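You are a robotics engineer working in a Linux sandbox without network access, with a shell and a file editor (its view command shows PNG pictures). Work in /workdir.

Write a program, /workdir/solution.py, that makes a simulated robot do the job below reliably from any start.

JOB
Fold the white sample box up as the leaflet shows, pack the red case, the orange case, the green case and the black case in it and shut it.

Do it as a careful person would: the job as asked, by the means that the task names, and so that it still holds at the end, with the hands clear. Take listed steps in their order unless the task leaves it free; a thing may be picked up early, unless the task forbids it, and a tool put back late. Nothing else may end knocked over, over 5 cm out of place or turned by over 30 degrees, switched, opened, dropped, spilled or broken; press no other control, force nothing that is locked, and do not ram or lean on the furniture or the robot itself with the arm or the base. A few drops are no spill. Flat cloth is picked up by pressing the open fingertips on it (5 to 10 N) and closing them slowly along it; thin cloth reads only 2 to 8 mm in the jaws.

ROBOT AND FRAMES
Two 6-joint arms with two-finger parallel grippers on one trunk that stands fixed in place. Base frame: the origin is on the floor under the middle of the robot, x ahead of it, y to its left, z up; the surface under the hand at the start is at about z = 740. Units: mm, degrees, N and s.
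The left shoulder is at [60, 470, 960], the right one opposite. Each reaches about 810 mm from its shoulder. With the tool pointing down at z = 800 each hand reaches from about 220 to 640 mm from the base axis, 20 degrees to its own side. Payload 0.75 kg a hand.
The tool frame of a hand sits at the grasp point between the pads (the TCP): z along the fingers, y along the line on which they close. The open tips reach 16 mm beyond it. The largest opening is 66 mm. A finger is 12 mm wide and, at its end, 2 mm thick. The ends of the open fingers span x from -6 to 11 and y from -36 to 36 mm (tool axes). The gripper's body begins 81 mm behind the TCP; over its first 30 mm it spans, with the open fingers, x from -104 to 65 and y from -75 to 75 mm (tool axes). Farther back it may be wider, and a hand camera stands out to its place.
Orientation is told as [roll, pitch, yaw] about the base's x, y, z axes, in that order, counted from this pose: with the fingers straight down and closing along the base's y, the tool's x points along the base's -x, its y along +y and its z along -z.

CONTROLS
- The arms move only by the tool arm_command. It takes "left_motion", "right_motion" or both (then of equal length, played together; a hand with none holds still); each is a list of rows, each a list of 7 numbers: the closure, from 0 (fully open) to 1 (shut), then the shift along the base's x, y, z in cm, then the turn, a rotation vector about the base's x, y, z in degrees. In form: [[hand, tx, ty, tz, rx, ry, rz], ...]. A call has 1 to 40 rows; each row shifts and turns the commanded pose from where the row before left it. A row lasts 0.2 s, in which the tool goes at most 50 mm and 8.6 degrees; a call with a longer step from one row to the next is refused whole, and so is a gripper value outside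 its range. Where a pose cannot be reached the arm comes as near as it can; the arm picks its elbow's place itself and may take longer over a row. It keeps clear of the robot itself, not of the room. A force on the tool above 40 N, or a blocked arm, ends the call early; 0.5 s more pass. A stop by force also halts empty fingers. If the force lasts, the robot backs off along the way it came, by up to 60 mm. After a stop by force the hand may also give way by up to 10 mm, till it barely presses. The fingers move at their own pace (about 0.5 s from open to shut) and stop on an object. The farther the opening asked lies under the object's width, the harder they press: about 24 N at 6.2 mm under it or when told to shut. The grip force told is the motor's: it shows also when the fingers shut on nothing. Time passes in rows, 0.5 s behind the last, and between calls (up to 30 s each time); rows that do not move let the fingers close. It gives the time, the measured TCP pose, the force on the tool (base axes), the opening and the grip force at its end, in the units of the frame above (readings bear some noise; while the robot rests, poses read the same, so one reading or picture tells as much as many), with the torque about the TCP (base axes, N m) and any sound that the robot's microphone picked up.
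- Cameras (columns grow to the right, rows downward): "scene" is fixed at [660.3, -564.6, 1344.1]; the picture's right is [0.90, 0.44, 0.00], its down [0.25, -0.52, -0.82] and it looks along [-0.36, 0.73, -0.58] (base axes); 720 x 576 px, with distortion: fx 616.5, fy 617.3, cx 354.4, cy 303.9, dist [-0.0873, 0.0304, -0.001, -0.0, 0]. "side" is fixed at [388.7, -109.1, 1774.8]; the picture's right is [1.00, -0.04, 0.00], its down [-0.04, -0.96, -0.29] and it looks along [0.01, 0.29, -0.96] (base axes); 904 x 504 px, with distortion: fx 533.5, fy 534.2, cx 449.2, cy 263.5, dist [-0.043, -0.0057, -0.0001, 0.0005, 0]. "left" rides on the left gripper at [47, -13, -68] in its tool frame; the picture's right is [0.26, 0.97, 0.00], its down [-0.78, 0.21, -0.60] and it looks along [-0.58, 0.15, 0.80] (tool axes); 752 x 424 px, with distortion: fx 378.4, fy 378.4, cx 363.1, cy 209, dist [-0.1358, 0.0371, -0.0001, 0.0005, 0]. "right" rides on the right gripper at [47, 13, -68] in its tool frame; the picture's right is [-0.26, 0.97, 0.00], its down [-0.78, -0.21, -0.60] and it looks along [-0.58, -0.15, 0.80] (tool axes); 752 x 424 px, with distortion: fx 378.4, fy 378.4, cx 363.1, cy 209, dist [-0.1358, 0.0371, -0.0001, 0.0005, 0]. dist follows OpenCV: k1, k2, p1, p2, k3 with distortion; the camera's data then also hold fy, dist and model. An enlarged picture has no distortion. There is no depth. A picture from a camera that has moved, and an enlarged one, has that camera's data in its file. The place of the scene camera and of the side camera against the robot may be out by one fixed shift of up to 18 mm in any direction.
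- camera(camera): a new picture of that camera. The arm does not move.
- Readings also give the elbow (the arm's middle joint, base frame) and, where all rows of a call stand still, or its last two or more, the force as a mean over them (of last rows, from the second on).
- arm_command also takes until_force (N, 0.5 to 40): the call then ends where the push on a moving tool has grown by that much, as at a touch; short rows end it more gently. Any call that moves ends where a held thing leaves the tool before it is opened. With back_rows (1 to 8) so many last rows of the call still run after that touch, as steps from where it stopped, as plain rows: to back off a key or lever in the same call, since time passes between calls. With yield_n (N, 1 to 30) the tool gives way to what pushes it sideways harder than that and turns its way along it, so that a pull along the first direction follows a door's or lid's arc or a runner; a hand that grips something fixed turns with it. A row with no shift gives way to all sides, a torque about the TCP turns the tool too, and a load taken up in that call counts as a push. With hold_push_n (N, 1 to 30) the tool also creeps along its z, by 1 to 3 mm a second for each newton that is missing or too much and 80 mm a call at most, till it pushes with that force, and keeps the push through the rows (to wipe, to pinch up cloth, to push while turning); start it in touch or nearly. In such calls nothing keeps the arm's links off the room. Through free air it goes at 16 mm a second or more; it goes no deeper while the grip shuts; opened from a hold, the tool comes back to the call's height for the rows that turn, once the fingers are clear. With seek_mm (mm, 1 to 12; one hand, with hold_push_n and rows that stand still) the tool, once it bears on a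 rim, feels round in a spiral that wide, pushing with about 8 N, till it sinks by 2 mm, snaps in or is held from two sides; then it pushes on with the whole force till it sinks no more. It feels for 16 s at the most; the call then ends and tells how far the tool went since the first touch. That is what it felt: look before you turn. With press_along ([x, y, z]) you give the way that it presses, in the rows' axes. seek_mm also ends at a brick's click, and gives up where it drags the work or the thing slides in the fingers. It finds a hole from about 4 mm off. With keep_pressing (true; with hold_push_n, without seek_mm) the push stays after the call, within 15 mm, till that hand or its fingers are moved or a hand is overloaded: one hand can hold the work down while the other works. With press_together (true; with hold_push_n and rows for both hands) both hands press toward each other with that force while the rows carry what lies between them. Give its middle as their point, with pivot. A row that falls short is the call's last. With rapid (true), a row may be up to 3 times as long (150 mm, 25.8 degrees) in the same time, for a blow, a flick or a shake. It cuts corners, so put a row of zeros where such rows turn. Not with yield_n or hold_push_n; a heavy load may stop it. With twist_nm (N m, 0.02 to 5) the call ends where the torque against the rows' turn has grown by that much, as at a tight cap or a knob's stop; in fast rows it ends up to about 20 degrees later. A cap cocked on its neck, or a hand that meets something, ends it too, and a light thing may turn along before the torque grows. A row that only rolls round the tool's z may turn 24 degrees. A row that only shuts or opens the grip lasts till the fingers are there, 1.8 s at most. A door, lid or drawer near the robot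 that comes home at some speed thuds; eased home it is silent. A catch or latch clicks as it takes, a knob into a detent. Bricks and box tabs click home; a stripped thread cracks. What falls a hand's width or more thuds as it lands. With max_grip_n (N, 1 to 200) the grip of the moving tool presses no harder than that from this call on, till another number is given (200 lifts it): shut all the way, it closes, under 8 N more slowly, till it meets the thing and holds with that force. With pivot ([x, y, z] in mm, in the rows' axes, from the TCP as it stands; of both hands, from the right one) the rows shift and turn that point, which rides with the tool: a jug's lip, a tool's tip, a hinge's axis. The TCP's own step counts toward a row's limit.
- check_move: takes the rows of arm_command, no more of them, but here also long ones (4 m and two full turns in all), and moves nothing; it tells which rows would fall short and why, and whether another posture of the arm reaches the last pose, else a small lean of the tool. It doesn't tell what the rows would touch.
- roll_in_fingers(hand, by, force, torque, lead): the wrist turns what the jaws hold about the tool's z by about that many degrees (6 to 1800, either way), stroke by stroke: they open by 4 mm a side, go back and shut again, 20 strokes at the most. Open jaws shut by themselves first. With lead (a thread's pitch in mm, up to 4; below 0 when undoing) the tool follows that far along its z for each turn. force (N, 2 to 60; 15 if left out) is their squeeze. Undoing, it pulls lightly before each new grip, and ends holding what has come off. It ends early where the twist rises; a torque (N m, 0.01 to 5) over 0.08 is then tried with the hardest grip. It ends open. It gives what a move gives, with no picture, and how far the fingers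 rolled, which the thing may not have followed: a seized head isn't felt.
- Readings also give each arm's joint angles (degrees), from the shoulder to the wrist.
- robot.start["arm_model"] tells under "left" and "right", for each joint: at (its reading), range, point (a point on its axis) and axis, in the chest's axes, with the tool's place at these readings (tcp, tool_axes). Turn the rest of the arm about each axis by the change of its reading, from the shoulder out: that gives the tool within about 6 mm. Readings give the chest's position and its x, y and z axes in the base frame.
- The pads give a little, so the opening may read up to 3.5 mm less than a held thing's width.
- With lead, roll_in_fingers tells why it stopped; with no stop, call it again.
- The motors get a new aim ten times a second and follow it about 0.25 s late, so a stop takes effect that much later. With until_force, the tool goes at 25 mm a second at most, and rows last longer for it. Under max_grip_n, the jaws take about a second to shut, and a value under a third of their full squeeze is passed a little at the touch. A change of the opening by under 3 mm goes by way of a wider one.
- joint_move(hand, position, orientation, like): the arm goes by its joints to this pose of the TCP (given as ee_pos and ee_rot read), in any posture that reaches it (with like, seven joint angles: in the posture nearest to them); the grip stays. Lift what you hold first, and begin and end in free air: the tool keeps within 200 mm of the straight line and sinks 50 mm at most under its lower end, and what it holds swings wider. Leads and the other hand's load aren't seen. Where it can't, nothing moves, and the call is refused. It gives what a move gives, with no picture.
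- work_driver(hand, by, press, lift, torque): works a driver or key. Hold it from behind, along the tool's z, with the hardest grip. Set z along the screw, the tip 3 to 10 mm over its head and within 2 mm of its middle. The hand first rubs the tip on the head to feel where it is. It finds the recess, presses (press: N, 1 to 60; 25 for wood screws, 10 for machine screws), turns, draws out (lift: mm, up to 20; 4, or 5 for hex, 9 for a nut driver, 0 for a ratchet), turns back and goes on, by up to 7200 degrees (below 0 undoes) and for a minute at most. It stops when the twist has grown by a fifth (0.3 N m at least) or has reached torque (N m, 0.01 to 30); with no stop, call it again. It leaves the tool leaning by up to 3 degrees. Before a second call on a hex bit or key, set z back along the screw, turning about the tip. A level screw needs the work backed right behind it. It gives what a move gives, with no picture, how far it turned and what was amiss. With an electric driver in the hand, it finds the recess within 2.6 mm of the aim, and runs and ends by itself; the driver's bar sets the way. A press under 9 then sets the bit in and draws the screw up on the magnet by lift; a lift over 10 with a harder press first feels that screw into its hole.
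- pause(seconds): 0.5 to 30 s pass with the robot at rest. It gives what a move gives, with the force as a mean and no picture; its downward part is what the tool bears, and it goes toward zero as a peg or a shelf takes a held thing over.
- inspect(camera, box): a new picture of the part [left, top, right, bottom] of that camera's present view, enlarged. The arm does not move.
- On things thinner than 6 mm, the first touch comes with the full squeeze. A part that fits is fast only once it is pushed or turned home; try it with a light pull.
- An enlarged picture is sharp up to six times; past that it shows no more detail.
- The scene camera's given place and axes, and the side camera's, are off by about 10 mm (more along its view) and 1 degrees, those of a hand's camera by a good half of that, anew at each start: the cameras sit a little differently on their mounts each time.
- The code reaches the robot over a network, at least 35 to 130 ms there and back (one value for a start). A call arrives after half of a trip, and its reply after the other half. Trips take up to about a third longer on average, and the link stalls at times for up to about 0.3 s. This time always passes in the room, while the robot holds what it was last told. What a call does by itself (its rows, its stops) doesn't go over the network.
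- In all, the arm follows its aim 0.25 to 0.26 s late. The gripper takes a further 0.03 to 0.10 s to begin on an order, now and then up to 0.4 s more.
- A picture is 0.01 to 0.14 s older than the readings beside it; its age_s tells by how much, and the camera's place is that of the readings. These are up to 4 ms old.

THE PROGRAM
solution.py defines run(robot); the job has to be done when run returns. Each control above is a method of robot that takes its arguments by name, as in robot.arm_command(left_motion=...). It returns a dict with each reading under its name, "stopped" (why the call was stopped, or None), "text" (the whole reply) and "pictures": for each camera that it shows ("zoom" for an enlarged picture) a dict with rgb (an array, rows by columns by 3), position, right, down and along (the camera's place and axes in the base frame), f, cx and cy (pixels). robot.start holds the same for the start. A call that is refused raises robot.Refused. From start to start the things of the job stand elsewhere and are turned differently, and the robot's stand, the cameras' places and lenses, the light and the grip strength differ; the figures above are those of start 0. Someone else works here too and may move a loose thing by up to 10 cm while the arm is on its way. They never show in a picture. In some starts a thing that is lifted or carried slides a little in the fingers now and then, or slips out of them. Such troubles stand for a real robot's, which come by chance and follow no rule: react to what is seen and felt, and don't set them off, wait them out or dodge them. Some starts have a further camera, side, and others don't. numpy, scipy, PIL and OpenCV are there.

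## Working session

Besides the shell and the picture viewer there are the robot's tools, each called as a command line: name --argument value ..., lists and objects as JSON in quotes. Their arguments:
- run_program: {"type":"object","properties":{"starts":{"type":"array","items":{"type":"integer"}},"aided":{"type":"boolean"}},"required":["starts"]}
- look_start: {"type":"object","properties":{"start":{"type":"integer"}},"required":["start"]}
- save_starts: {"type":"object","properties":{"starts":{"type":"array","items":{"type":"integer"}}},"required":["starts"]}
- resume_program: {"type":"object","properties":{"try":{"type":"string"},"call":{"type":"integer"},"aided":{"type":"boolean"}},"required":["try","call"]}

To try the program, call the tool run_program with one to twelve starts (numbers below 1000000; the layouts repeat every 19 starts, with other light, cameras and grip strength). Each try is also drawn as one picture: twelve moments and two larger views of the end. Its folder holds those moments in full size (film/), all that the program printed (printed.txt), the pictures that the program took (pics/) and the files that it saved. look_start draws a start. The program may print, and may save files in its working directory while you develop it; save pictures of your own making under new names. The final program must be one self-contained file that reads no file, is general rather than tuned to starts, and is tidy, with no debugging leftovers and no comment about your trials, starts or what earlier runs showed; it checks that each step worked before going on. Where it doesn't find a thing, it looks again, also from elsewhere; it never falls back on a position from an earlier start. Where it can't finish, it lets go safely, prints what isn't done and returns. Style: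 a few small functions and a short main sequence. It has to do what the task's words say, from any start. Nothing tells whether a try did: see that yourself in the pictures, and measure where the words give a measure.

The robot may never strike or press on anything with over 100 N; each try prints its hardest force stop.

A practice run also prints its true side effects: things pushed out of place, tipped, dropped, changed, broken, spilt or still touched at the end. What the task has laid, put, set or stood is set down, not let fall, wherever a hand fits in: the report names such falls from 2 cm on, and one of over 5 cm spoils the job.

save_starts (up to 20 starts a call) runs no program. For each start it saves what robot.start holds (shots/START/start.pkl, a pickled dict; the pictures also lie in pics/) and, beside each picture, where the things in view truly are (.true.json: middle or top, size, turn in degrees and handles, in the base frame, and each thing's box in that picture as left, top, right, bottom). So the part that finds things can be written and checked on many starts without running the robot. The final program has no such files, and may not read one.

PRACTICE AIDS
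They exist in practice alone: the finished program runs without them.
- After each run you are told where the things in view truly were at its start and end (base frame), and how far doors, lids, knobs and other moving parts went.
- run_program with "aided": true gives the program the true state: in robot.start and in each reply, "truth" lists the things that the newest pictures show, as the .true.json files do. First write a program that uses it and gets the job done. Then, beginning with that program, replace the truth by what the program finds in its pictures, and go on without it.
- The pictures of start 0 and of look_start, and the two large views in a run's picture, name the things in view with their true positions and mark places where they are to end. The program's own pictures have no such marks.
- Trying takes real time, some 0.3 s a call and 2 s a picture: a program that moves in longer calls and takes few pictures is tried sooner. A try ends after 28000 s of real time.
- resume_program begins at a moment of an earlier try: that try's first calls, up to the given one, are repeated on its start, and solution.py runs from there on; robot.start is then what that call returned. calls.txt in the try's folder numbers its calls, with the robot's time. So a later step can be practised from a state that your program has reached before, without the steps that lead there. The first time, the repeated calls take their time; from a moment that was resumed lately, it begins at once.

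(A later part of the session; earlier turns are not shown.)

```bash
cd /workdir; cat src/a_geo.py src/b_arm.py
```

```text
import contextlib
import functools
import itertools
import re

import cv2
import numpy as np
from scipy.optimize import linear_sum_assignment

X, Y, Z = np.eye(3)
DOWN = np.diag([-1., 1., -1.])


# ---------------------------------------------------------------- geometry
def turn(vector):
    """Rotation matrix of a rotation vector in degrees."""
    return cv2.Rodrigues(np.radians(np.asarray(vector, float)))[0]


def turn_of(rotation):
    """Rotation vector in degrees of a rotation matrix."""
    return np.degrees(cv2.Rodrigues(np.ascontiguousarray(rotation))[0].ravel())


def frame(rotation=np.eye(3), origin=(0, 0, 0)):
    out = np.eye(4)
    out[:3, :3], out[:3, 3] = rotation, origin
    return out


def apply(pose, points):
    return np.asarray(points, float) @ pose[:3, :3].T + pose[:3, 3]


def about(point, vector):
    """Rigid turn by a rotation vector about a point."""
    rotation = turn(vector)
    return frame(rotation, point - rotation @ point)


def shifted(pose, shift):
    return frame(pose[:3, :3], pose[:3, 3] + shift)


def gap(a, b):
    """Shift and turn that lead from pose a to pose b."""
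    return np.r_[b[:3, 3] - a[:3, 3], turn_of(b[:3, :3] @ a[:3, :3].T)]


def advance(pose, step):
    return frame(turn(step[3:]) @ pose[:3, :3], pose[:3, 3] + step[:3])


def unit(v):
    return v / (np.linalg.norm(v, axis=-1, keepdims=True) + 1e-12)


def wrap(angle):
    return (angle + 180) % 360 - 180


def sin(angle):
    return np.sin(np.radians(angle))


def cos(angle):
    return np.cos(np.radians(angle))


def heading(v):
    return np.degrees(np.arctan2(v[1], v[0]))


def hand_pose(point, along, across):
    """Hand at a point, its fingers pointing along one direction and closing along another."""
    z = unit(np.asarray(along, float))
    y = unit(across - z * (z @ across))
    return frame(np.array([np.cross(y, z), y, z]).T, point)


# ---------------------------------------------------------------- arms
UPPER, FORE, HAND, KINK = 305.94, 300., 200., 11.31
OPEN = 66.
TABLE = 740.
CLEAR = TABLE + 95                          # fingertips this high pass over every fold of the open box
TIP = frame(origin=(2.7, 0, 16.5))          # middle of the fingertips' edges in the tool frame
LOW = np.array([-170, -95, 22, -168, 8, -168])
HIGH = np.array([170, 69, 170, 168, 121, 168])
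SOFTNESS = np.array([.5, .17, .19, 1.5, .7, 1.5])      # degrees per N m
BEAM = np.array([(-200, -600, 870), (200, 600, 912)])  # corners of the trunk's cross-beam
HULL = np.array([point for block in (                   # points on fingers, rail, motor, camera and wrist
    [(-14, 12), (-25, 25), (-60, -40)], [(-25, 20), (-75, 75), (-127, -85)], [(-107, -25), (-32, 32), (-160, -97)],
    [(25, 68), (-35, 35), (-115, -72)], [(-35, 35), (-35, 35), (-240, -127)])
    for point in itertools.product(*(np.linspace(*span, 4) for span in block))])
ARM_SIGMA = np.r_[.7, 1, 1, 2.5, 2.5, 2.5, .1, .2, 3, 3, 3, 7, 7, 12, .6, .6, .6]


def links(shoulder, q):
    """Joint points, joint axes and tool pose of an arm at joint angles q."""
    waist = turn(Z * q[0])
    fore = waist @ turn(Y * (q[1] + q[2]))
    rolled = fore @ turn(Z * q[3])
    tool = rolled @ turn(Y * q[4]) @ turn(Z * q[5])
    elbow = shoulder + UPPER * waist @ [sin(q[1] + KINK), 0, cos(q[1] + KINK)]
    wrist = elbow + FORE * fore[:, 2]
    points = np.array([shoulder, shoulder, elbow, wrist, wrist, wrist])
    axes = np.array([Z, waist[:, 1], waist[:, 1], fore[:, 2], rolled[:, 1], tool[:, 2]])
    return points, axes, frame(tool, wrist + HAND * tool[:, 2])


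def solve_joints(shoulder, tool):
    """Joint angles for a tool pose; beyond its reach the arm comes out straight."""
    w = tool[:3, 3] - HAND * tool[:3, 2] - shoulder
    d = np.clip(np.linalg.norm(w), 50, UPPER + FORE - .01)
    slope = heading([w[2], np.hypot(w[0], w[1])])
    upper = slope - np.degrees(np.arccos((UPPER ** 2 + d * d - FORE ** 2) / (2 * UPPER * d)))
    fore = slope + np.degrees(np.arccos((FORE ** 2 + d * d - UPPER ** 2) / (2 * FORE * d)))
    m = (turn(Z * heading(w)) @ turn(Y * fore)).T @ tool[:3, :3]
    return np.array([heading(w), upper - KINK, fore - upper + KINK, heading(m[:, 2]),
                     np.degrees(np.arccos(np.clip(m[2, 2], -1, 1))), heading([-m[2, 0], m[2, 1]])])


def weight_torques(q):
    """Rough torque of the arm's own weight about each joint."""
    points, axes, tool = links(np.zeros(3), q)
    masses = np.array([points[2], points[3], apply(tool, [-15, 0, -110])])
    carried = np.array([[0, 0, 0], [.9, .5, .8], [0, .5, .8], [0, 0, .8], [0, 0, .8], [0, 0, .8]])
    lever = carried @ masses - carried.sum(1)[:, None] * points
    return np.einsum('ij,ij->i', axes, np.cross(lever, -Z)) / 100


def giving(shoulder, q, force):
    """How far each joint gives way when the fingertips push with this force."""
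    points, axes, tool = links(shoulder, q)
    return SOFTNESS * (np.cross(axes, apply(tool, TIP[:3, 3]) - points) @ force) / 1000


def beam_gap(tip):
    """How far the hand stays from the trunk's beam at this fingertip pose."""
    hull = apply(tip, HULL)
    return np.linalg.norm(hull - np.clip(hull, *BEAM), axis=1).min()


class Failed(Exception):
    """A step of the job did not work."""


class Arm:
    """One arm: its calibrated fingertip pose, and moves that allow for sag and friction."""

    def __init__(self, robot, side, errors):
        self.robot, self.side, self.errors = robot, side, errors
        self.sign = 1 if side == 'left' else -1
        self.shoulder = np.array([60., 470. * self.sign, 960.])
        self.servo = np.array([[0, 0, .25, 0], [0, .2, .4, .1], [0, .15, .3, .08],
                               [0, .9, .35, 0], [0, .25, .35, 0], [0, .8, .35, 0]])
        self.servo_cov = np.array([np.diag([.3, g, .15, h]) ** 2 for g, h in
                                   [(0, 0), (.07, .03), (.1, .04), (.4, .1), (.3, .1), (.8, .1)]])
        self.read(robot.start)
        self.mount = np.linalg.inv(self.reading) @ camera_pose(robot.start['pictures'][side])
        self.way, self.grip, self.partner, self.clicks, self.clear = np.zeros(6), OPEN, None, 0, CLEAR
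        self.resync()

    def read(self, reply):
        roll, pitch, yaw = reply[self.side + '_ee_rot']
        rotation = turn(Z * yaw) @ turn(Y * pitch) @ turn(X * roll) @ DOWN
        self.reading = frame(rotation, reply[self.side + '_ee_pos'])
        self.q = solve_joints(self.shoulder, self.reading)
        self.joints, self.width = list(reply[self.side + '_joint angles']), reply[self.side + '_gripper_width']
        self.squeeze = reply[self.side + '_gripper_force']
        self.force = np.array(reply[self.side + '_contact_force'])

    def listen(self, reply):
        self.clicks += len(re.findall('heard:.*click', reply['text']))

    def wait(self, seconds):
        self.listen(self.robot.pause(seconds=seconds))

    def resync(self):
        """Take the arm's aim to be the one that would hold it where it is."""
        self.way, self.goal, self.push, self.adrift = np.zeros(6), self.q, np.zeros(3), True
        self.aim = links(self.shoulder, self.q - self.lag(self.q, self.way))[2]

    def reset_aim(self):
        """A stop leaves the aim only roughly known; in free air, set it anew."""
        m = self.aim[:3, :3] @ DOWN
        angles = [heading(m[2, :0:-1]), -np.degrees(np.arcsin(m[2, 0])), heading(m[:, 0])]
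        with contextlib.suppress(self.robot.Refused):
            self.read(self.robot.joint_move(hand=self.side, position=self.aim[:3, 3].tolist(),
                                            orientation=list(map(float, angles)), like=self.joints))
            self.adrift = False

    def true_tool(self, q, errors=None):
        e = self.errors if errors is None else errors
        bent = q + e[:6] + np.r_[0, e[6:8], 0, 0, 0] * weight_torques(q)
        return shifted(links(self.shoulder, bent)[2], e[8:11])

    def true_mount(self, errors=None):
        e = self.errors if errors is None else errors
        return self.mount @ frame(turn(e[14:17]), e[11:14])

    @property
    def tip(self):
        return self.true_tool(self.q) @ TIP

    def joints_for(self, tip):
        e = self.errors
        q = solve_joints(self.shoulder, shifted(tip @ np.linalg.inv(TIP), -e[8:11])) - e[:6]
        return q - np.r_[0, e[6:8], 0, 0, 0] * weight_torques(q)

    def slack(self, tip):
        """How far in degrees the joints stay from their limits at this fingertip pose."""
        q = self.joints_for(tip)
        return min((q - LOW).min(), (HIGH - q).min())

    def ease(self, tips):
        """How well these fingertip poses keep off the joints' limits, full stretch, the trunk and the table.
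        Below zero they do not."""
        def margins(tip):
            stretch = np.linalg.norm(apply(tip, -Z * (HAND + TIP[2, 3])) - self.shoulder)
            return self.slack(tip), (598 - stretch) / 4, beam_gap(tip) / 3 - 5, (apply(tip, HULL)[:, 2].min() - TABLE - 8) / 2

        leaps = abs(np.diff([self.joints_for(tip) for tip in tips], axis=0)).max(initial=0)
        return min(np.min([margins(tip) for tip in tips]), 180 - leaps)

    def viewing(self, pose, point, distance):
        """The pose, shifted so that the hand's camera sees a point from this far, just beyond the fingertips."""
        camera = pose @ np.linalg.inv(TIP) @ self.true_mount()
        pose = shifted(pose, point - camera[:3, 3] - distance * unit(camera[:3, 2] - .25 * camera[:3, 1]))
        return shifted(pose, Z * max(self.clear - pose[2, 3], 0))

    def lag_terms(self, q, way):
        load = weight_torques(q)
        return np.c_[np.ones(6), load, -way, -way * abs(load)]

    def lag(self, q, way):
        """How far each joint stays off its aim after moving the given way."""
        return (self.lag_terms(q, way) * self.servo).sum(1)

    def learn(self, moved):
        seen = wrap(self.q - solve_joints(self.shoulder, self.aim)) - self.lag(self.q, self.way)
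        for j, h in enumerate(self.lag_terms(self.q, self.way)):
            if moved[j] and abs(seen[j]) < 2.5 and not self.adrift:
                cov = self.servo_cov[j] + np.diag([.08, 0, .03, 0]) ** 2
                gain = cov @ h / (h @ cov @ h + .15 ** 2)
                self.servo[j] += gain * seen[j]
                self.servo_cov[j] = cov - np.outer(gain, h @ cov)

    def rows_for(self, path, grips, pushes):
        """Command rows that carry the joints along a path, and the point of the path that each row aims at."""
        rows, aims, last = [], [], self.goal.copy()
        for k, (q, grip, push) in enumerate(zip(path, grips, pushes)):
            moving = abs(q - last) > .12
            self.way = np.where(moving, np.sign(q - last), self.way)
            last, give = np.where(moving, q, last), giving(self.shoulder, q, push)
            self.way[1:3] = np.where(abs(give) > .15, np.sign(give), self.way)[1:3]
            rows += self.rows_to(q - self.lag(q, self.way) + give, grip)
            aims += [k] * (len(rows) - len(aims))
        self.goal, self.push = path[-1], pushes[-1]
        return rows, aims

    def rows_to(self, joints, grip):
        aim = links(self.shoulder, joints)[2]
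        step, self.aim = gap(self.aim, aim), aim
        self.grip = grip
        count = int(max(np.linalg.norm(step[:3]) / 49, np.linalg.norm(step[3:]) / 8.4)) + 1
        row = np.r_[np.clip(1 - grip / OPEN, 0, 1), step[:3] / 10 / count, step[3:] / count]
        return [row.tolist()] * count

    def send(self, rows, **options):
        """Play the rows; gives the row at which something left the fingers, if it did."""
        for first in range(0, len(rows), 40):
            reply = self.robot.arm_command(**{self.side + '_motion': rows[first:first + 40]}, **options)
            self.read(reply)
            self.listen(reply)
            stop = reply['stopped']
            if stop:
                for arm in (self, self.partner):
                    arm.read(reply)
                    arm.resync()
                if 'left the tool' not in stop:
                    raise Failed(f'the {self.side} arm was {stop}')
                row = re.search(r'row (\d+)', stop)
                return first + int(row[1]) - 1 if row else min(first + 40, len(rows)) - 1

    def follow(self, tips, grip=None, speed=100., push=(0, 0, 0), free=True, **options):
        """Lead the fingertips through poses along straight lines, at about this many mm a second."""
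        widths = np.broadcast_to(self.grip if grip is None else grip, len(tips))
        path, grips, pushes, force = [], [], [], self.push
        pose, width = self.true_tool(self.goal) @ TIP, self.grip if np.ndim(grip) else widths[0]
        for tip, end_width, end_force in zip(tips, widths, np.broadcast_to(push, (len(tips), 3))):
            step = gap(pose, tip)
            count = int(np.ceil(max(np.linalg.norm(step[:3]), 4 * np.linalg.norm(step[3:]), .1,
                                    np.linalg.norm(end_force - force), abs(end_width - width)) / (speed * .2)))
            for share in np.arange(1, count + 1) / count:
                path.append(self.joints_for(advance(pose, step * share)))
                grips.append(width + (end_width - width) * share)
                pushes.append(force + (end_force - force) * share)
            pose, width, force = tip, end_width, end_force
        self.run(path, grips, pushes, free and not np.any(pushes), **options)

    def run(self, path, grips, pushes, free, **options):
        end, path, before = self.true_tool(path[-1]) @ TIP, list(np.clip(path, LOW - 4, HIGH + [4, .5, 4, 4, 4, 4])), self.q
        if self.slack(end) < -4 and end[2, 3] < CLEAR - 5:
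            raise Failed(f'the {self.side} arm cannot reach that far')
        rows, aims = self.rows_for(path, grips, pushes)
        row = self.send(rows, **options)
        if row is not None:
            rest = max(aims[row], 1) if len(path) > 1 else 0
            self.run(path[rest:], grips[rest:], pushes[rest:], False, **options)
        elif free:
            self.adrift |= np.linalg.norm(gap(self.tip, self.true_tool(self.goal) @ TIP)[:3]) > 7.5
            recent = path[-1] - ([before] + path)[max(len(path) - 4, 0)]
            self.learn((recent * self.way > .4) & ((self.q - before) * self.way > .3))

    def swing(self, tip, grip=None, clear=None):
        """Go to a pose through free air: up over the box, across with all joints turning evenly, and down."""
        def above(pose):
            return self.joints_for(shifted(pose, Z * max(clear - pose[2, 3], 0) * far))

        here, clear = self.true_tool(self.goal) @ TIP, clear or self.clear
        far = np.linalg.norm(gap(here, tip) * [1, 1, 0, 1, 1, 1]) > 22
        stops, path, grips = [self.goal, above(here), above(tip), self.joints_for(tip)], [], []
        for leg, (start, end) in enumerate(zip(stops, stops[1:])):
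            travel = gap(links(self.shoulder, start)[2], links(self.shoulder, end)[2])
            count = np.ceil(max(np.linalg.norm(travel[:3]) / 36, abs(end - start).max() / 10,
                                np.linalg.norm(travel[3:]) / 7.2, .1 * (leg == 1)) - .01)
            for share in np.arange(1, count + 1) / count:
                q = start + (end - start) * share
                pose = self.true_tool(q) @ TIP
                path.append(above(pose) if leg == 1 and pose[2, 3] < clear - 3 else q)
                grips.append(self.grip if grip is None or leg == 0 else grip)
        self.run(path, grips, np.zeros((len(path), 3)), True)
        if self.adrift:
            log('  adrift', self.side, gap(self.tip, tip))  #D
            self.reset_aim()
            log('  reset', gap(self.tip, tip))  #D

    def settle(self, tip, within=1.2, tries=4):
        """Correct what friction left over until the fingertips are at the pose."""
        goal = self.joints_for(tip)
        for _ in range(tries):
            left = gap(self.tip, tip)
            if np.linalg.norm(left[:3]) < within and np.linalg.norm(left[3:]) < 1.5:
                break
            short, aim = goal - self.q, solve_joints(self.shoulder, self.aim)
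            moving = abs(short) > [.06, .07, .07, .2, .15, .4]
            way = np.where(moving, np.sign(short), self.way)
            reverse = self.lag(goal, self.way) - self.lag(goal, way)
            self.way, before = way, self.q
            self.send(self.rows_to(aim + short * moving + .8 * reverse, self.grip))
            self.learn((self.q - before) * way > .3)
        self.goal = goal if abs(goal - self.q).max() < .5 else self.q

    def go(self, tip, grip=None, speed=120., within=1.2):
        self.follow([tip], grip, speed)
        self.settle(tip, within)

    def retreat(self):
        """Open the fingers where they are and rise."""
        for _ in range(3):
            with contextlib.suppress(Failed):
                self.follow([shifted(self.tip, Z * 2)], min(self.width + 16, OPEN), free=False, max_grip_n=200)
                return self.follow([shifted(self.tip, Z * max(CLEAR - self.tip[2, 3], 5))], free=False)

    def park(self):
        pose = hand_pose((320, 420 * self.sign, 950), -Z, Y)
        if np.linalg.norm(gap(self.tip, pose)) > 30:
            self.swing(pose, OPEN)
```

```bash
cd /workdir; cat src/c_box.py src/e_fold.py
```

```text
# ---------------------------------------------------------------- the box: panels of the flat blank, in mm
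# The box frame sits in the middle of the bottom: x across, y toward the lid, z up.
HALF = 1.5                                  # half the card's thickness


def mirror(points):
    return [(-x, y) for x, y in points][::-1]


def both(points):
    return points + mirror(points)


SIDE = [(86.5, -66), (129.3, -66), (129.3, 66), (86.5, 66)]
FRONT_EAR = [(90, -65.7), (90, -120.9), (117.3, -120.9), (127.1, -101.5), (127.1, -65.7)]
BACK_EAR = [(127.1, 65.7), (127.1, 97), (117.3, 116.6), (90, 116.6), (90, 65.7)]
WING = [(81.8, 119.3), (88.5, 120.6), (95.5, 125.3), (102, 132), (110, 144.5), (116.4, 157.2), (116.4, 220.3),
        (81.8, 233.8)]
PANELS = {  # name: parent, point on the crease, axis of the crease, outline
    'bottom': (None, (0, 0), (0, 0), both([(86.5, -69), (86.5, 69)])),
    'side+': ('bottom', (86.5, 0), (0, -1), SIDE),
    'side-': ('bottom', (-86.5, 0), (0, 1), mirror(SIDE)),
    'front ear+': ('side+', (108, -65.7), (-1, 0), FRONT_EAR),
    'front ear-': ('side-', (-108, -65.7), (-1, 0), mirror(FRONT_EAR)),
    'back ear+': ('side+', (108, 65.7), (1, 0), BACK_EAR),
    'back ear-': ('side-', (-108, 65.7), (1, 0), mirror(BACK_EAR)),
    'front': ('bottom', (0, -69), (-1, 0), both([(87.7, -112.5), (87.7, -69)])),
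    'rim': ('front', (0, -112.1), (-1, 0), both([(83, -118.8), (83.3, -112.1)])),
    'inner': ('rim', (0, -118.8), (-1, 0), both([(80.4, -159.2), (83, -118.8)])),
    'back': ('bottom', (0, 69), (1, 0), both([(86, 69), (86, 112.3)])),
    'lid': ('back', (0, 112.1), (1, 0), both([(82, 112.1), (82, 240)])),
    'wing+': ('lid', (81.8, 186), (0, -1), WING),
    'wing-': ('lid', (-81.8, 186), (0, 1), mirror(WING)),
    'flap': ('lid', (0, 239.8), (1, 0), both([(77, 239.8), (64.7, 275.3)])),
}
NAMES = list(PANELS)
CUT_EDGES = {
    'side+': SIDE, 'front ear+': FRONT_EAR, 'back ear+': BACK_EAR, 'wing+': WING,
    'front': [(87.7, -112.5), (87.7, -74)],
    'inner': [(0, -159.2), (30, -159.2), (32, -162.3), (63, -162.3), (65, -159.2), (80.4, -159.2), (83, -119)],
    'back': [(86, 69), (86, 112.3)],
    'flap': [(77, 240.5), (64.7, 275.3), (0, 275.3)],
    'bottom': [(29, -64.7), (29, -59.4), (66, -59.4), (66, -64.7), (29, -64.7)],
}


def points_along(line, spacing):
    """Evenly spaced points on a polyline, each with the line's direction."""
    out = []
    for a, b in zip(np.array(line[:-1], float), np.array(line[1:], float)):
        count = int(round((np.linalg.norm(b - a) - 1.5) / spacing))
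        out += [np.r_[a + (b - a) * (k + .5) / count, unit(b - a)] for k in range(count)]
    return out


def ancestry(name):
    return [] if name == 'bottom' else ancestry(PANELS[name][0]) + [name]


EDGES = np.array([np.r_[NAMES.index(panel), point] for name, line in CUT_EDGES.items()
                  for panel, cut in ((name, line), (name.replace('+', '-'), mirror(line)))
                  for point in points_along(cut, 3.)])
CARRIED_BY = np.array([[crease in ancestry(name) for crease in NAMES[1:]] for name in NAMES])


def crease(name):
    """Point on a panel's crease and the crease's axis, in the flat blank."""
    return np.r_[PANELS[name][1], 0.], np.r_[PANELS[name][2], 0.]


def panel_frames(pose, angles):
    frames = [pose]
    for name, angle in zip(NAMES[1:], angles):
        point, axis = crease(name)
        frames.append(frames[NAMES.index(PANELS[name][0])] @ about(point, axis * angle))
    return np.array(frames)


def hidden(frames, eye, points, owners):
    """Which points some other panel hides from the eye."""
    out = np.zeros(len(points), bool)
    for k, name in enumerate(NAMES):
        back = np.linalg.inv(frames[k])
        e, p, outline = apply(back, eye), apply(back, points), np.array(PANELS[name][3])
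        face = np.sign(e[2]) * HALF
        share = (e[2] - face) / (e[2] - p[:, 2] + 1e-9)
        offset = (e[:2] + share[:, None] * (p[:, :2] - e[:2]))[:, None] - outline
        side = unit(np.roll(outline, -1, 0) - outline)
        inside = (offset[..., 1] * side[:, 0] - offset[..., 0] * side[:, 1]).min(1) > -1
        out |= inside & (share > 0) & ((p[:, 2] - face) * np.sign(e[2]) < -.7) & (owners != k)
    return out


def box_edges(frames, camera):
    """Visible points on the cut edges: panel, place, direction along the edge, direction off the card."""
    k, eye = EDGES[:, 0].astype(int), camera[:3, 3]
    face = HALF * np.sign(np.einsum('ij,ij->i', eye - frames[:, :3, 3], frames[:, :3, 2]))[k]
    points = np.einsum('nij,nj->ni', frames[k, :3, :3], np.c_[EDGES[:, 1:3], face]) + frames[k, :3, 3]
    along = np.einsum('nij,nj->ni', frames[k, :3, :2], EDGES[:, 3:5])
    outward = np.cross(along, frames[k, :3, 2])
    seen = ~hidden(frames, eye, points, k) & ((points - eye) @ camera[:3, 2] > 20)
    return k[seen], points[seen], along[seen], outward[seen]


def finger_edges(width):
    """Points on the fingers' outlines in the tool frame: place, direction along, direction into the finger."""
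    near, far = np.array([7.7, .6, 16.5]), np.array([-2.3, 0, 16.5])
    lines = [([far, near - .6 * Y], 1., -Z + .3 * Y), ([near, near + [7.6, 18.8, -40]], 2., -X - Y),
             ([far, far + [-14.8, 4, -40]], 2., X + Y)]
    out = np.array([np.r_[p, inward] for line, spacing, inward in lines for p in points_along(line, spacing)])
    out[:, 1] += width / 2
    out = np.r_[out, out * np.tile([1, -1, 1], 3)]
    return out[:, :3], out[:, 3:6], out[:, 6:]


# ---------------------------------------------------------------- folding
# A stance is the way round (1 or -1) that a hand stands on a crease.
# A path is a list of stages; a stage is a speed and a list of (fingertip pose, opening, downward push).
INNER, MIDDLE, OUTER = -1, 0, 1


def hinge(frames, name):
    """Frame on a panel's crease: x along it, y toward the panel when flat, z up from its parent."""
    point, axis = crease(name)
    return frames[NAMES.index(PANELS[name][0])] @ frame(np.array([axis, np.cross(Z, axis), Z]).T, point)


def jaws(place, stance, finger, y, z, roll, width, push=0., order=None, shove=0.):
    """Waypoint with one fingertip at (y, z) of a hinge frame; a positive roll raises the outer finger."""
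    rotation = turn(X * roll) @ hand_pose(Z, -Z, Y * stance)[:3, :3]
    middle = np.array([0, y, z]) - finger * width / 2 * np.array([0, cos(roll), sin(roll)])
    return place @ frame(rotation, middle), width if order is None else order, -push * Z - shove * place[:3, 1]


def perform(arm, path, **options):
    for speed, points in path:
        poses, widths, pushes = zip(*points)
        if speed:
            arm.follow(poses, widths, speed, pushes, free=speed >= 100, **options)
        else:
            arm.swing(poses[0], widths[0])


def opening(length, inside, roll, angle):
    """Opening at which the outer finger touches a flap while the inner one stands this far inside its crease."""
    lead = angle - roll
    at_edge = length * cos(lead) + inside * cos(roll) + HALF * sin(lead) - .1 * (length * sin(lead) - inside * sin(roll))
    at_tip = (HALF + inside * sin(angle) + HALF * cos(angle)) / sin(max(lead, 60))
    return max(at_edge, at_tip) if lead > 70 else at_edge


def stroke_steps(length, rest, inside):
    """Angle of the flap, roll of the hand and opening in a stroke. The flap's edge sticks to the pad until it is
    steep enough to slide up it."""
    height, steps = max(length * sin(rest) - HALF * cos(rest) - HALF, 0), []
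    for roll in np.arange(0, 41 if rest < 8 else 49, 4):
        lead = np.degrees(np.arcsin(min((height + inside * sin(roll)) / length, sin(72))))
        steps.append((roll + lead, roll))
    if lead > 58:
        steps += [(angle, min(roll, 150 - .7 * angle)) for angle in np.arange(roll + lead + 6, 95 + 2 * inside, 6)]
    return [(angle, roll, opening(length, inside, roll, angle)) for angle, roll in steps]


def between(place, stance, inner, outer, push=0., load=0.):
    """Waypoint with the two fingertips at these (y, z) of a hinge frame."""
    span = np.subtract(outer, inner)
    width = min(np.linalg.norm(span), OPEN)
    return jaws(place, stance, INNER, *inner, heading(span), width, push, max(width - load, 0))


def let_go(arm, place, stance, inside, roll, by):
    """Open the fingers round the inner one, so that the flap springs back without dragging the box, and rise."""
    def at(width, z=HALF, push=0., order=None):
        return jaws(place, stance, INNER, -inside, z, roll, min(width, OPEN), push, order)

    widths = np.linspace(arm.width, min(arm.width + by, OPEN), int(by / 5) + 2)
    perform(arm, [(90, [at(widths[0], push=8, order=arm.grip)] + [at(width, push=8) for width in widths[1:]] +
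                   [at(widths[-1], 6), jaws(place, stance, INNER, -inside, 60, min(roll, 20), OPEN)])], max_grip_n=200)


def inner_finger(arm, place):
    """Where the inner fingertip stands in a hinge frame."""
    tip = np.linalg.inv(place) @ arm.tip
    return tip[:3, 3] - tip[:3, 1] * np.sign(tip[1, 1]) * arm.width / 2


def stroke(arm, place, stance, length, rest, peak, hold, knack):
    """One finger holds the card down inside a crease while the other takes the flap by its edge and folds it over."""
    def at(roll, width, order=None, z=HALF, force=None, out=0., shove=0.):
        return jaws(place, stance, INNER, out - inside, z, roll, width, push if force is None else force, order, shove)

    push, out = np.interp(rest, [8, 20, 40], [20, 17, 15]), 5 * (rest > 8)
    bias, shove, squeeze, speed = knack if rest < 8 else (0, 4, 10, 35) if rest < 20 else (0, 2, 8, 35)
    inside = min(OPEN - 5 - length * cos(rest) - HALF * sin(rest), length - 3)
    width = stroke_steps(length, rest, inside)[0][2]
    first, start = np.interp(rest, [2, 6, 15], [bias - 170 / width, -120 / width, -.5]), min(width + 10, OPEN)
    perform(arm, [(0, [at(first, OPEN, z=65, force=0, out=out)]),
                  (100, [at(first, OPEN, z=28, force=0, out=out), at(first, start, z=9, force=0)])])
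    arm.settle(at(first, start, z=9)[0], 3., 1)
    perform(arm, [(50, [at(first, start, z=1, force=0), at(first, start, force=15)])])
    log('  land', inner_finger(arm, place), 'in %.1f' % inside, arm.force.round())  #D
    place = place @ frame(origin=Z * np.clip(inner_finger(arm, place)[2] - HALF, -3, 3))
    perform(arm, [(90, [at(first, width, width - 9, shove=shove - 2)] * 2)], max_grip_n=squeeze)
    log('  closed', inner_finger(arm, place), arm.force.round())  #D
    inside -= np.clip(width - arm.width + .5, -3, 6)
    place = place @ frame(origin=Y * (inner_finger(arm, place)[1] + inside))
    log('  held inside %.1f w %.1f sq %.0f' % (inside, arm.width, arm.squeeze))  #D
    steps = [step for step in stroke_steps(length, rest, inside) if step[0] <= peak]
    spare = arm.width - steps[0][2]
    points = [at(roll, width + spare, width + spare - np.interp(angle, [70, 115], [9, 3.2]),
                 shove=np.interp(angle, [25, 55], [shove, 2])) for angle, roll, width in steps]
    points = [(pose, order, force) for (pose, _, force), order in zip(points, np.minimum.accumulate([p[1] for p in points]))]
    gentle = sum(angle < 100 for angle, *_ in steps)
    perform(arm, [(speed, points[1:gentle])], max_grip_n=squeeze)
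    if points[gentle:]:
        perform(arm, [(35, points[gentle:])], max_grip_n=200)
    angle, roll, _ = steps[-1]
    log('  part %.0f' % angle, inner_finger(arm, place), 'w %.1f/%.1f sq %.0f' % (arm.width, steps[-1][2], arm.squeeze))  #D
    arm.wait(hold)
    let_go(arm, place, stance, inside, roll, np.interp(angle, [40, 90, 140], [8, 20, 45]))


def sweep(arm, place, stance, length, rest, goal, hold):
    """Fold a flap that already stands right over, the outer fingertip circling the crease."""
    inner = (-min(length + 4, OPEN - 3 - length * (cos(rest) - .1)), HALF)

    def at(angle, push=14.):
        radius, off = np.interp(angle, [rest, 100, 180], [12, 26, 28]), np.interp(angle, [rest, 100], [12, 2])
        return between(place, stance, inner, radius * np.array([cos(angle), sin(angle)]) +
                       off * np.array([sin(angle), -cos(angle)]), push)

    def open_at(z, push=0., wide=0.):
        return jaws(place, stance, INNER, inner[0] + wide, z, 1, OPEN, push)

    perform(arm, [(0, [open_at(75, wide=9)]), (100, [open_at(28, wide=9), open_at(9, wide=1)]), (40, [open_at(1), open_at(1, 13)]),
                  (55, [at(angle) for angle in np.linspace(rest + 10, goal, 14)])])
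    log('  sweep', inner_finger(arm, place), arm.width, arm.squeeze, 'd %.0f' % inner[0])  #D
    arm.wait(hold)
    perform(arm, [(90, [at(angle, 9) for angle in np.linspace(goal, 85, 8)] + [jaws(place, stance, INNER, inner[0], 5, 15, OPEN)]),
                  (100, [jaws(place, stance, INNER, inner[0], 70, 10, OPEN)])])


def ray(angle, length):
    return length * np.array([cos(angle), sin(angle)])


def leaning(point, stance, lean):
    """The waypoint with the hand leaning along the wall, away from the hinge frame's middle."""
    pose, *rest = point
    return pose @ frame(turn(Y * lean * stance), -Z * 5 * abs(sin(lean))), *rest


def raise_path(place, stance, lean, front, slope):
    """The outer pad tilts the inner wall upright; the fingers pinch it and draw the front wall up against the ears."""
    def at(point, roll, width, order=None):
        return leaning(jaws(place @ frame(origin=X * 8), stance, OUTER, *point, roll, width, 0, order), stance, lean)

    angles = np.linspace(min(max(slope - 14, 5), 70), 85, 7)
    tips = [ray(front, 43) + ray(angle, np.interp(angle, [5, 45, 85], [36, 30, 22])) for angle in angles]
    rolls = np.interp(angles, [20, 85], [-30, 0])
    return [at(tips[0] + (26, 70), rolls[0], 48), at(tips[0] + (19, 4), rolls[0], 48), at(tips[0] + (9, 0), rolls[0], 48)] + \
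        [at(*way) for way in zip(tips, rolls, np.linspace(48, 20, 7))] + \
        [at(ray(angle, 44) + (1.5, 21), 0, 3, 0) for angle in (front, *np.linspace(front, 100, 8))] + \
        [at((20, 68), 0, 28), at((44, 64), -10, 44), at((52, 105), -10, 44)]


def roll_path(place, stance, lean, front, slope):
    """The inner finger leads the inner wall over the ears and turns it down, while the outer finger comes down behind
    the front wall and backs it. The last four points slip up the doubled wall and draw its tabs down."""
    start = max(43 * cos(front) + max(47 * cos(slope), 0) + 20, 40)
    high, low, behind = (np.interp(slope, [100, 130], ends) for ends in ((65, 55), (46, 27), (29, 42)))
    ways = [((y, high + up), (y + behind, low + up)) for y, up in ((start + 8, 50), (start, 0), (5, 0), (-17, 0))] + \
        [((-30, 56), (1, min(35, low + 3)), 2), ((-37, 46), (-1, 24), 5), ((-35, 33), (-1, 18), 6),
         ((-30, 20), (0, 13), 6), ((-21, 9), (1, 9), 6), ((-8, 7), (2, 7), 4, 10),
         ((-9, 9), (3, 9)), ((-9, 24), (3, 24)), ((-8, 24), (2, 24), 0, 3.5), ((-8, 14), (2, 14), 14, 3.5)]
    return [leaning(between(place @ frame(origin=X * 38), stance, *way), stance, lean) for way in ways]


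def press_path(place, stance, lean, middle):
    """Shut fingers press on the wall's top above a tab, leaning away from the other hand."""
    return [(place @ hand_pose((-60, middle - 2, z), (.28, sin(lean), -cos(lean)), X * stance), 0, -push * Z)
            for z, push in ((100, 0), (56, 0), (44, 0), (42, 20))]


def pin_path(place, stance, lean, inside):
    """Shut fingers come down on the bottom and hold it, leaning away from the other hand."""
    return [leaning(jaws(place @ frame(origin=X * -16), stance, MIDDLE, -inside, z, 30, 10, push), stance, -lean)
            for z, push in ((85, 0), (11, 0), (2, 0), (3, 15))]


def tuck_path(place, stance, lean, *_):
    """Shut fingers stand before the front wall as a stop, rise over the lid's flap, push it in and lead it down."""
    return [jaws(place @ frame(origin=X * 12), stance, MIDDLE, y, z, -lean, 0) for y, z in
            ((45, 90), (20, 22), (4.5, 22), (36, 45), (36, 95), (11, 92), (-3, 80), (-12, 73), (-17.5, 70),
             (-16.5, 60), (-15.5, 51), (20, 88), (60, 120))]


EAR_SWEEPS = [  # the standing finger's place; angles of the ear, and the other finger's reach, distance and roll at each
    ((22, 32), (-8, 130), (15, 37), (21, 2), (5, 5)),
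    ((59, 22), (55, 95, 125, 148), (37, 38, 38, 38), (15, 7, 5, 4), (3, 12, 24, 28))]


def ear_path(box, name, plan, start, goal, stance):
    """One finger stands on the bottom inside a corner while the other sweeps the ear round and back."""
    def at(angle, z=HALF, push=14., wide=0.):
        reach, off, roll = (np.interp(angle, angles, column) for column in columns)
        places = stand, ray(angle - 90, reach) - ray(angle, off)
        a, b = ((np.array([86.5, 65.7]) - p) * np.sign(PANELS[name][1]) for p in places)
        place = box @ frame(turn(Z * (heading(b - a) - 90)), np.r_[a, 0])
        return jaws(place, stance, INNER, wide, z, roll, min(np.linalg.norm(b - a) / cos(roll) + wide, OPEN), push)

    (stand, angles, *columns), end = plan, goal - 81
    return [(0, [at(start, 70, 0, 13)]), (100, [at(start, 22, 0, 13), at(start, 8, 0, 2)]), (50, [at(start, 1, 0), at(start)]),
            (80, [at(angle) for angle in np.linspace(start, goal, 16)] + [at(goal)] * 15 * (goal > 140)),
            (110, [at(angle) for angle in np.linspace(goal, end, 10)] + [at(end, 5, 0), at(end, 70, 0)])]
```

```bash
cd /workdir; cat src/f_steps.py
```

```text
# ---------------------------------------------------------------- the tray
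FINGER_PLACES = {'side+': (138, 0), 'side-': (-138, 0), 'front': (0, -168)}     # where fingers get at flat walls
FOLDS = {  # length of the flap, angle at which it should stay, angle to which it is bent for that
    'side': (42.8, 78, 146), 'rim': (47.1, 12, 146), 'wing': (34.6, 85, 160), 'flap': (35.5, 45, 100)}
KNACKS = [  # tried in turn on a flat flap's edge: roll of the hand, its inward push, its squeeze and its speed
    (0, 5, 12, 35), (0, 6, 13, 35), (-.7, 5, 12, 35), (0, 8, 12, 50), (.7, 5, 12, 35), (0, 7, 15, 35)]


def outlooks(world):
    """Pictures of the table: from the fixed cameras with the arms out of the way, then from the hands."""
    for arm in world.arms.values():
        arm.park()
    yield from map(world.view, world.misses)
    for arm in world.arms.values():
        for x, y in ((420, 200), (420, 0), (560, 100)):
            world.aim(arm, np.array([x, y * arm.sign, TABLE]), 380)
            yield world.view(arm.side)
        arm.park()


def find_blank(world):
    first = [View(name, world.robot.start['pictures'][name]) for name in world.misses]
    for view in itertools.chain(first, outlooks(world)):
        for y in (150, -150):
            world.place(430, y, 0)
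            if world.look(view, shift=260, spin=180):
                return
    raise Failed('the flat box was not found')


def outline(points):
    return cv2.convexHull(np.array(points, 'f4')[:, :2].copy())


def depth_in(hull, point):
    return cv2.pointPolygonTest(hull, (float(point[0]), float(point[1])), True)


def crowding_of(world):
    """A measure of how far things at some points would be in the way of the box, or of fingers beside it, at a pose."""
    shape = outline(apply(np.linalg.inv(world.box()), world.corners()))
    fingers = np.array([place for name, place in FINGER_PLACES.items() if world.angle(name) < 60] + [(0, 0)])

    def crowding(pose, points):
        return sum(max(depth_in(shape, point) + 42, 65 - np.linalg.norm(point[:2] - fingers, axis=1).min(), 0)
                   for point in apply(np.linalg.inv(pose), np.reshape(points, (-1, 3))))

    return crowding


def case_places(world):
    return [case[:3, 3] for case in world.cases.values()]


def choose_station(world, arm):
    """A pose for folding, near the blank's own: well within the arm's reach, off the robot and clear of the cases."""
    def cost(pose):
        across, along, _ = apply(np.linalg.inv(box), pose[:3, 3])
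        return max(across * np.sign(box[0, 0]), .3 * abs(across)) + .2 * abs(along) + 3 * max(380 - pose[0, 3], 0) + \
            .5 * crowding(pose, case_places(world)) + 1.5 * max(np.linalg.norm((pose[:3, 3] - arm.shoulder)[:2]) - 415, 0)

    box, crowding = world.box(), crowding_of(world)
    return min((frame(box[:3, :3], spot) for spot in level_grid((400, 230 * arm.sign), 110, box[2, 3], 10).reshape(-1, 3)), key=cost)


def map_table(world, views):
    """Note the table's hue, taken from round the blank, and the spots where there is room for a case."""
    grid = level_grid(WORKSPACE, 300, TABLE, 5.)
    bare = np.zeros(grid.shape[:2], 'u1')
    cv2.fillConvexPoly(bare, ((outline(world.corners())[:, 0] - grid[0, 0, :2]) / 5)[:, ::-1].round().astype('i4'), 1)
    rim = cv2.dilate(bare, disc(13)) > bare
    hues = np.array([np.where(view.clear(pixels)[..., None], hue(sample(cv2.blur(view.picture['rgb'], (3, 3)), pixels)), 9)
                     for view in views for pixels in [world.pixels(view, grid)]])
    world.table_hue = np.median(hues[:, rim][hues[:, rim, 0] < 9], 0)
    bare |= (np.linalg.norm(hues - world.table_hue, axis=-1) < .06).any(0)
    bare |= np.any([np.linalg.norm(grid - place, axis=-1) < 45 for place in case_places(world) + [Z]], 0)
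    bare = cv2.erode(cv2.morphologyEx(bare, cv2.MORPH_CLOSE, disc(9)), disc(15))
    world.room = grid[::4, ::4][bare[::4, ::4] > 0]


def survey(world):
    """Find the box, the cases and the free table, and choose a place for folding."""
    find_blank(world)
    world.right.park()
    world.calibrate(world.left)
    world.left.park()
    views = list(map(world.view, world.misses))
    for view in views:
        world.look(view, shift=27, spin=6)
        note_cases(world, view)
    map_table(world, views)
    world.station = choose_station(world, world.left)
    log('station', world.station[:2, 3], {c: p[:2, 3] for c, p in world.cases.items()}, world.table_hue * 100, len(world.room))  #D


def attempt(move, arm, *details):
    """Make a move on the box; if the arm is stopped, let go and rise."""
    try:
        return move(arm, *details)
    except Failed as failure:
        log('FAIL', failure)  #D
        arm.retreat()


def handiest(arm, poses_for, box):
    """The slack that a move on the box leaves the joints, and the stance that suits it better."""
    def merit(stance):
        poses = poses_for(box, stance)
        return min(5, *map(arm.slack, poses)) - .001 * abs(arm.joints_for(poses[0])[5]), stance

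    return max(map(merit, (1, -1)))


def rolling(name, box, stance):
    """Poses that a hand passes through in a stroke."""
    return [jaws(flat_hinge(box, name), stance, INNER, -22, 0, roll, 40)[0] for roll in (0, 30, 40, 45, 50)]


def drag(arm, start, end):
    """Slide the empty box over the table with the fingertips pressed on its bottom."""
    def at(point, z, push=0., pull=0.):
        pose, width, force = jaws(frame(turn(Z * heading(start - arm.shoulder)), point), 1, MIDDLE, 0, z, 0, 30, push)
        return pose, width, force + pull * unit(end - start)

    perform(arm, [(0, [at(start, 70)]), (100, [at(start, 9)]), (50, [at(start, 1), at(start, HALF, 10)]),
                  (80, [at(start + (end - start) * share, HALF, 10, 4) for share in (.1, 1)] + [at(end, HALF, 10)]),
                  (100, [at(end, 4), at(end, 70)])])


def slide(arm, start, end, walls, hold=.5):
    """Pinch one of these side walls, which sets it upright, and slide the box to another pose."""
    grips = [hand_pose((np.sign(PANELS[wall][1][0]) * 88, 5, 22), (0, -sin(tilt), -cos(tilt)), X * stance)
             for tilt in (0, 10, -10, 20, -20, 30, -30) for wall in walls for stance in (1, -1)]
    stages = [advance(start, gap(start, end) * share) for share in (0, .5, 1)]
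    grip = max(grips, key=lambda grip: min(6, *(arm.slack(pose @ grip) for pose in stages)) -
               .1 * max(np.ptp([arm.joints_for(pose @ grip)[5] for pose in stages]) - 150, 0))
    arm.swing(shifted(start @ grip, Z * 45), 32)
    arm.follow([start @ grip])
    arm.follow([start @ grip], 0)
    arm.follow([pose @ grip for pose in stages[1:]], speed=110, free=False)
    arm.wait(hold)
    arm.follow([arm.tip], 26, free=False)
    arm.follow([shifted(arm.tip, Z * 60)], free=False)


def bring(world, arm, goal, spin=12, near=28):
    """Bring the box to a pose unless it is near it. While it is flat, it is only shifted."""
    for slack in (1, 1.3, 1.6):
        box, walls = world.box(), [wall for wall in ('side+', 'side-') if world.angle(wall) > 65]
        end = frame((goal if walls else box)[:3, :3], np.r_[goal[:2, 3], box[2, 3]])
        there = np.linalg.norm(gap(box, end)[:2]) < near * slack and abs(gap(box, end)[5]) < spin * slack
        make_room(world, box if there else end)
        if there:
            return
        log('bring', gap(box, end))  #D
        if walls:
            attempt(slide, arm, box, end, walls)
        else:
            attempt(drag, arm, box[:3, 3], end[:3, 3])
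        world.place(*end[:2, 3], heading(end[:, 0]))
        world.doubt(4, *walls)
        world.track(arm)


def flat_hinge(box, name):
    return hinge(panel_frames(box, np.zeros(len(NAMES) - 1)), name)


def bring_for(world, arm, poses_for):
    """Bring the box to its station, turned just so far that the wrist suits a move. Gives the stance for the move."""
    def cost(pose):
        return abs(gap(world.station, pose)[5]) + 16 * pose[0, 1] - 20 * handiest(arm, poses_for, pose)[0]

    goal = min((world.station @ frame(turn(Z * spin)) for spin in range(-48, 49, 6)), key=cost)
    bring(world, arm, goal, *((16, 28) if handiest(arm, poses_for, world.box())[0] > 0 else (4, 14)))
    return handiest(arm, poses_for, world.box())[1]


def angles_of(name):
    """Guesses at where a flap stays after it was worked on. A side wall's last stroke may bend its ears out."""
    ears = [child for child in NAMES if PANELS[child][0] == name and 'ear' in child]
    return [{name: angle, **dict.fromkeys(ears, out)} for out in ((0, -14, -28, -45) if ears else (0,))
            for angle in range(72 if out else -66 if 'ear' in name else -6, 108, 3)]


def fold(world, name):
    """Work a flap over, stroke by stroke, until it stays up."""
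    arm, (length, wanted, peak) = world.left, FOLDS[name.strip('+-')]
    spare = 4
    for count in range(18):
        rest = world.angle(name) + .86 * world.angle('inner') * (name == 'rim')
        if rest > wanted + 2 * min(spare, 0):
            return
        spare -= rest > 20
        stance = bring_for(world, arm, functools.partial(rolling, name))
        place = hinge(world.frames(), name)
        log('fold', name, '%.0f' % rest, stance)  #D
        if rest > 58 and peak > 146:
            attempt(sweep, arm, place, stance, length, rest, peak, 10)
        else:
            hold = 10 if 'side' in name and rest > 20 else .5
            attempt(stroke, arm, place, stance, length, rest, min(peak, 146), hold, KNACKS[count % len(KNACKS)])
        world.track(arm, angles_of(name))
    raise Failed(f'the {name} fold does not stay up')


def sweep_ear(world, arm, name, *details):
    def poses_for(box, stance):
        return [point[0] for point in ear_path(box, name, *details, stance)[3][1][:16:5]]

    stance = bring_for(world, arm, poses_for)
    log('ear', name, details[1:])  #D
    attempt(perform, arm, ear_path(world.box(), name, *details, stance))
    world.doubt(6, PANELS[name][0])
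    world.track(arm, angles_of(name), 36, 25)


def fold_ear(world, name):
    """Sweep an ear in, and then past its place so that it stays square to its wall."""
    far = False
    for count in range(7):
        if far and world.angle(name) > 77 - 2 * count:
            return
        far = world.angle(name) > 48
        start, goal = (55, 155 if 'back' in name else 149) if far else (world.angle(name) - 3, 126)
        sweep_ear(world, world.left, name, EAR_SWEEPS[int(far)], start, goal)
    raise Failed(f'the {name} does not stay in')


def square_side(world, name):
    """Hold a side wall upright for a while, since folding its ears has leaned it out."""
    attempt(slide, world.left, world.box(), world.box(), [name], 10)
    world.expect(name, 84, 4)
    world.track(world.left)


FRONT_MOVES = {  # path, hand, leans of the hand with the best first, and usual details of the path
    'pin': (pin_path, 'left', (15, 5), (76,)), 'raise': (raise_path, 'right', (30, 35, 40), (0, 15)),
    'roll': (roll_path, 'right', (30, 35, 40), (55, 85)), 'press': (press_path, 'left', (8, 14, 0), (-3,)),
    'tuck': (tuck_path, 'right', (45, 50, 55), ())}


def front_way(world, box, move):
    """How easy the best way of making a move on the front wall is, its stance and its lean."""
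    path, side, leans, details = FRONT_MOVES[move]
    arm, rated = world.arms[side], []
    for (rank, lean), stance in itertools.product(enumerate(leans), (1, -1)):
        poses = [point[0] for point in path(flat_hinge(box, 'front'), stance, lean, *details)]
        inward = poses[-1][:3, 0] @ box[:3, 0] * arm.sign < 0
        rated.append((min(arm.ease(poses[1:-1:2] + poses[-1:]), 4) - .1 * rank - 1.5 * (not inward), stance, lean))
    return max(rated)


def front_station(world):
    """A pose near the box's own, clear of the cases, at which one hand reaches the front wall and the other the bottom."""
    def cost(pose):
        move = gap(box, pose)
        return .15 * np.linalg.norm(move[:2]) + .2 * abs(move[5]) + .15 * pose[1, 3] + \
            .2 * sum(crowding(advance(box, move * share), case_places(world)) for share in (.35, .7, 1))

    box, crowding = world.box(), crowding_of(world)
    poses = [frame(turn(Z * yaw), spot) for yaw in (15, 25, 35, 45) for spot in level_grid((400, 140, 0), 100, box[2, 3], 20).reshape(-1, 3)
             if spot[0] > 330 and np.linalg.norm(spot - world.right.shoulder) < 790]
    for pose in sorted(poses, key=cost):
        if all(front_way(world, pose, move)[0] > 2 for move in ('roll', 'raise', 'pin', 'press')):
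            return pose
    raise Failed('there is no place where both hands reach the box')


def front_angles(world):
    """Angles of the front wall and of the inner wall against the table."""
    return world.angle('front'), sum(map(world.angle, ('front', 'rim', 'inner')))


def front_path(world, move):
    """The path of a move as a function of its details, for the box's pose at that time."""
    _, stance, lean = front_way(world, world.box(), move)
    log(move, _, stance, lean, np.array(front_angles(world)))  #D
    return lambda *details: FRONT_MOVES[move][0](flat_hinge(world.box(), 'front'), stance, lean, *details)


def pin(arm, world, inside):
    """Hold the box's bottom down."""
    path = front_path(world, 'pin')(inside)
    perform(arm, [(0, path[:1]), (100, path[1:2]), (50, path[2:])])
    where(world, arm, 'pin')  #D
    return True


def approach(arm, world, move, *more):
    """Look at the front wall from the start of a move and go in; gives the rest of its path."""
    path_for = front_path(world, move)
    perform(arm, [(0, path_for(*front_angles(world), *more)[:1])])
    world.loosen(3, 1.5)
    world.look(world.view(arm.side), widest=20)
    CHEAT(world)  #D
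    path = path_for(*front_angles(world), *more)
    perform(arm, [(100, path[:2])])
    arm.settle(path[1][0], 2, 2)
    return path[2:]


def raise_front(arm, world):
    path = approach(arm, world, 'raise')
    perform(arm, [(45, path[:-3])])
    arm.wait(8)
    perform(arm, [(70, path[-3:])])


def roll(arm, world):
    *path, loosen, rise, pinch, draw = approach(arm, world, 'roll')
    perform(arm, [(35, path)])
    SNAP(arm, 'pr')  #D
    if not latched(world) and arm.width < 13:
        arm.follow([arm.tip], 0, free=False, max_grip_n=8)
        arm.partner.retreat()
        attempt(press_home, arm.partner, world, apply(np.linalg.inv(flat_hinge(world.box(), 'front')), arm.tip[:3, 3])[1])
    for _ in range(2):
        if latched(world) or arm.width > 13:
            break
        perform(arm, [(60, [loosen, rise]), (40, [pinch]), (30, [draw])], max_grip_n=200)
        SNAP(arm, 'ps')  #D
    arm.wait(3)
    arm.follow([arm.tip], 40, 50, free=False)
    arm.retreat()


def press_home(arm, world, middle=-3):
    log('  middle %.1f' % middle)  #D
    path = front_path(world, 'press')(middle)
    perform(arm, [(0, path[:1]), (100, path[1:2])])
    arm.settle(path[1][0], 1.5, 2)
    perform(arm, [(30, path[2:])])
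    SNAP(arm, 'pp')  #D
    perform(arm, [(60, path[2::-1])])


def calibrate_both(world):
    for arm in world.arms.values():
        if arm not in world.calibrated:
            arm.partner.park()
            world.calibrate(arm)


LOCKED = {'front': 89.4, 'rim': 80, 'inner': 99}
SPRUNG = [{'front': front, 'rim': rim, 'inner': inner}
          for rim, inner in ((15, 0), (38, 0), (62, 0), (56, 36), (55, 62)) for front in range(0, 72, 3)]
BEFORE_WALL = [(x, -80, 44) for x in range(-60, 61, 5)]


def latched(world):
    return any(arm.clicks for arm in world.arms.values())


def check_front(world):
    """Tells whether the front wall stands; if it has sprung back, notes how far."""
    for name in NAMES[1:5]:
        world.expect(name, 86, 5)
    if not latched(world):
        world.track(world.left, SPRUNG + [LOCKED] * 3)
        if world.card_at(world.left, BEFORE_WALL, 240) > .5:
            if world.angle('front') > 72:
                world.track(world.left, SPRUNG)
            return False
    for name, angle in (LOCKED | dict.fromkeys(NAMES[1:5], 89)).items():
        world.expect(name, angle, 1.5)
    world.track(world.left)
    return True


def lock_front(world):
    """Raise the front wall and roll the inner wall down over the ears until its tabs click home."""
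    left, right = world.left, world.right
    world.station = front_station(world)
    log('station', world.station[:2, 3], heading(world.station[:, 0]))  #D
    presses, standing = 0, world.angle('front') > 80
    for _ in range(8):
        if latched(world) or presses > 2 and standing:
            log('LOCKED', presses, latched(world))  #D
            return
        bring(world, left, world.station, 7, 14)
        calibrate_both(world)
        right.park()
        if standing:
            attempt(press_home, left, world)
            presses += 1
        else:
            move, inside = (raise_front, 48) if world.angle('front') < 38 else (roll, 76)
            if attempt(pin, left, world, inside):
                attempt(move, right, world)
                left.retreat()
            right.park()
        standing = check_front(world)
        SNAP(left, 'pz')  #D
    raise Failed('the front wall does not lock')
```

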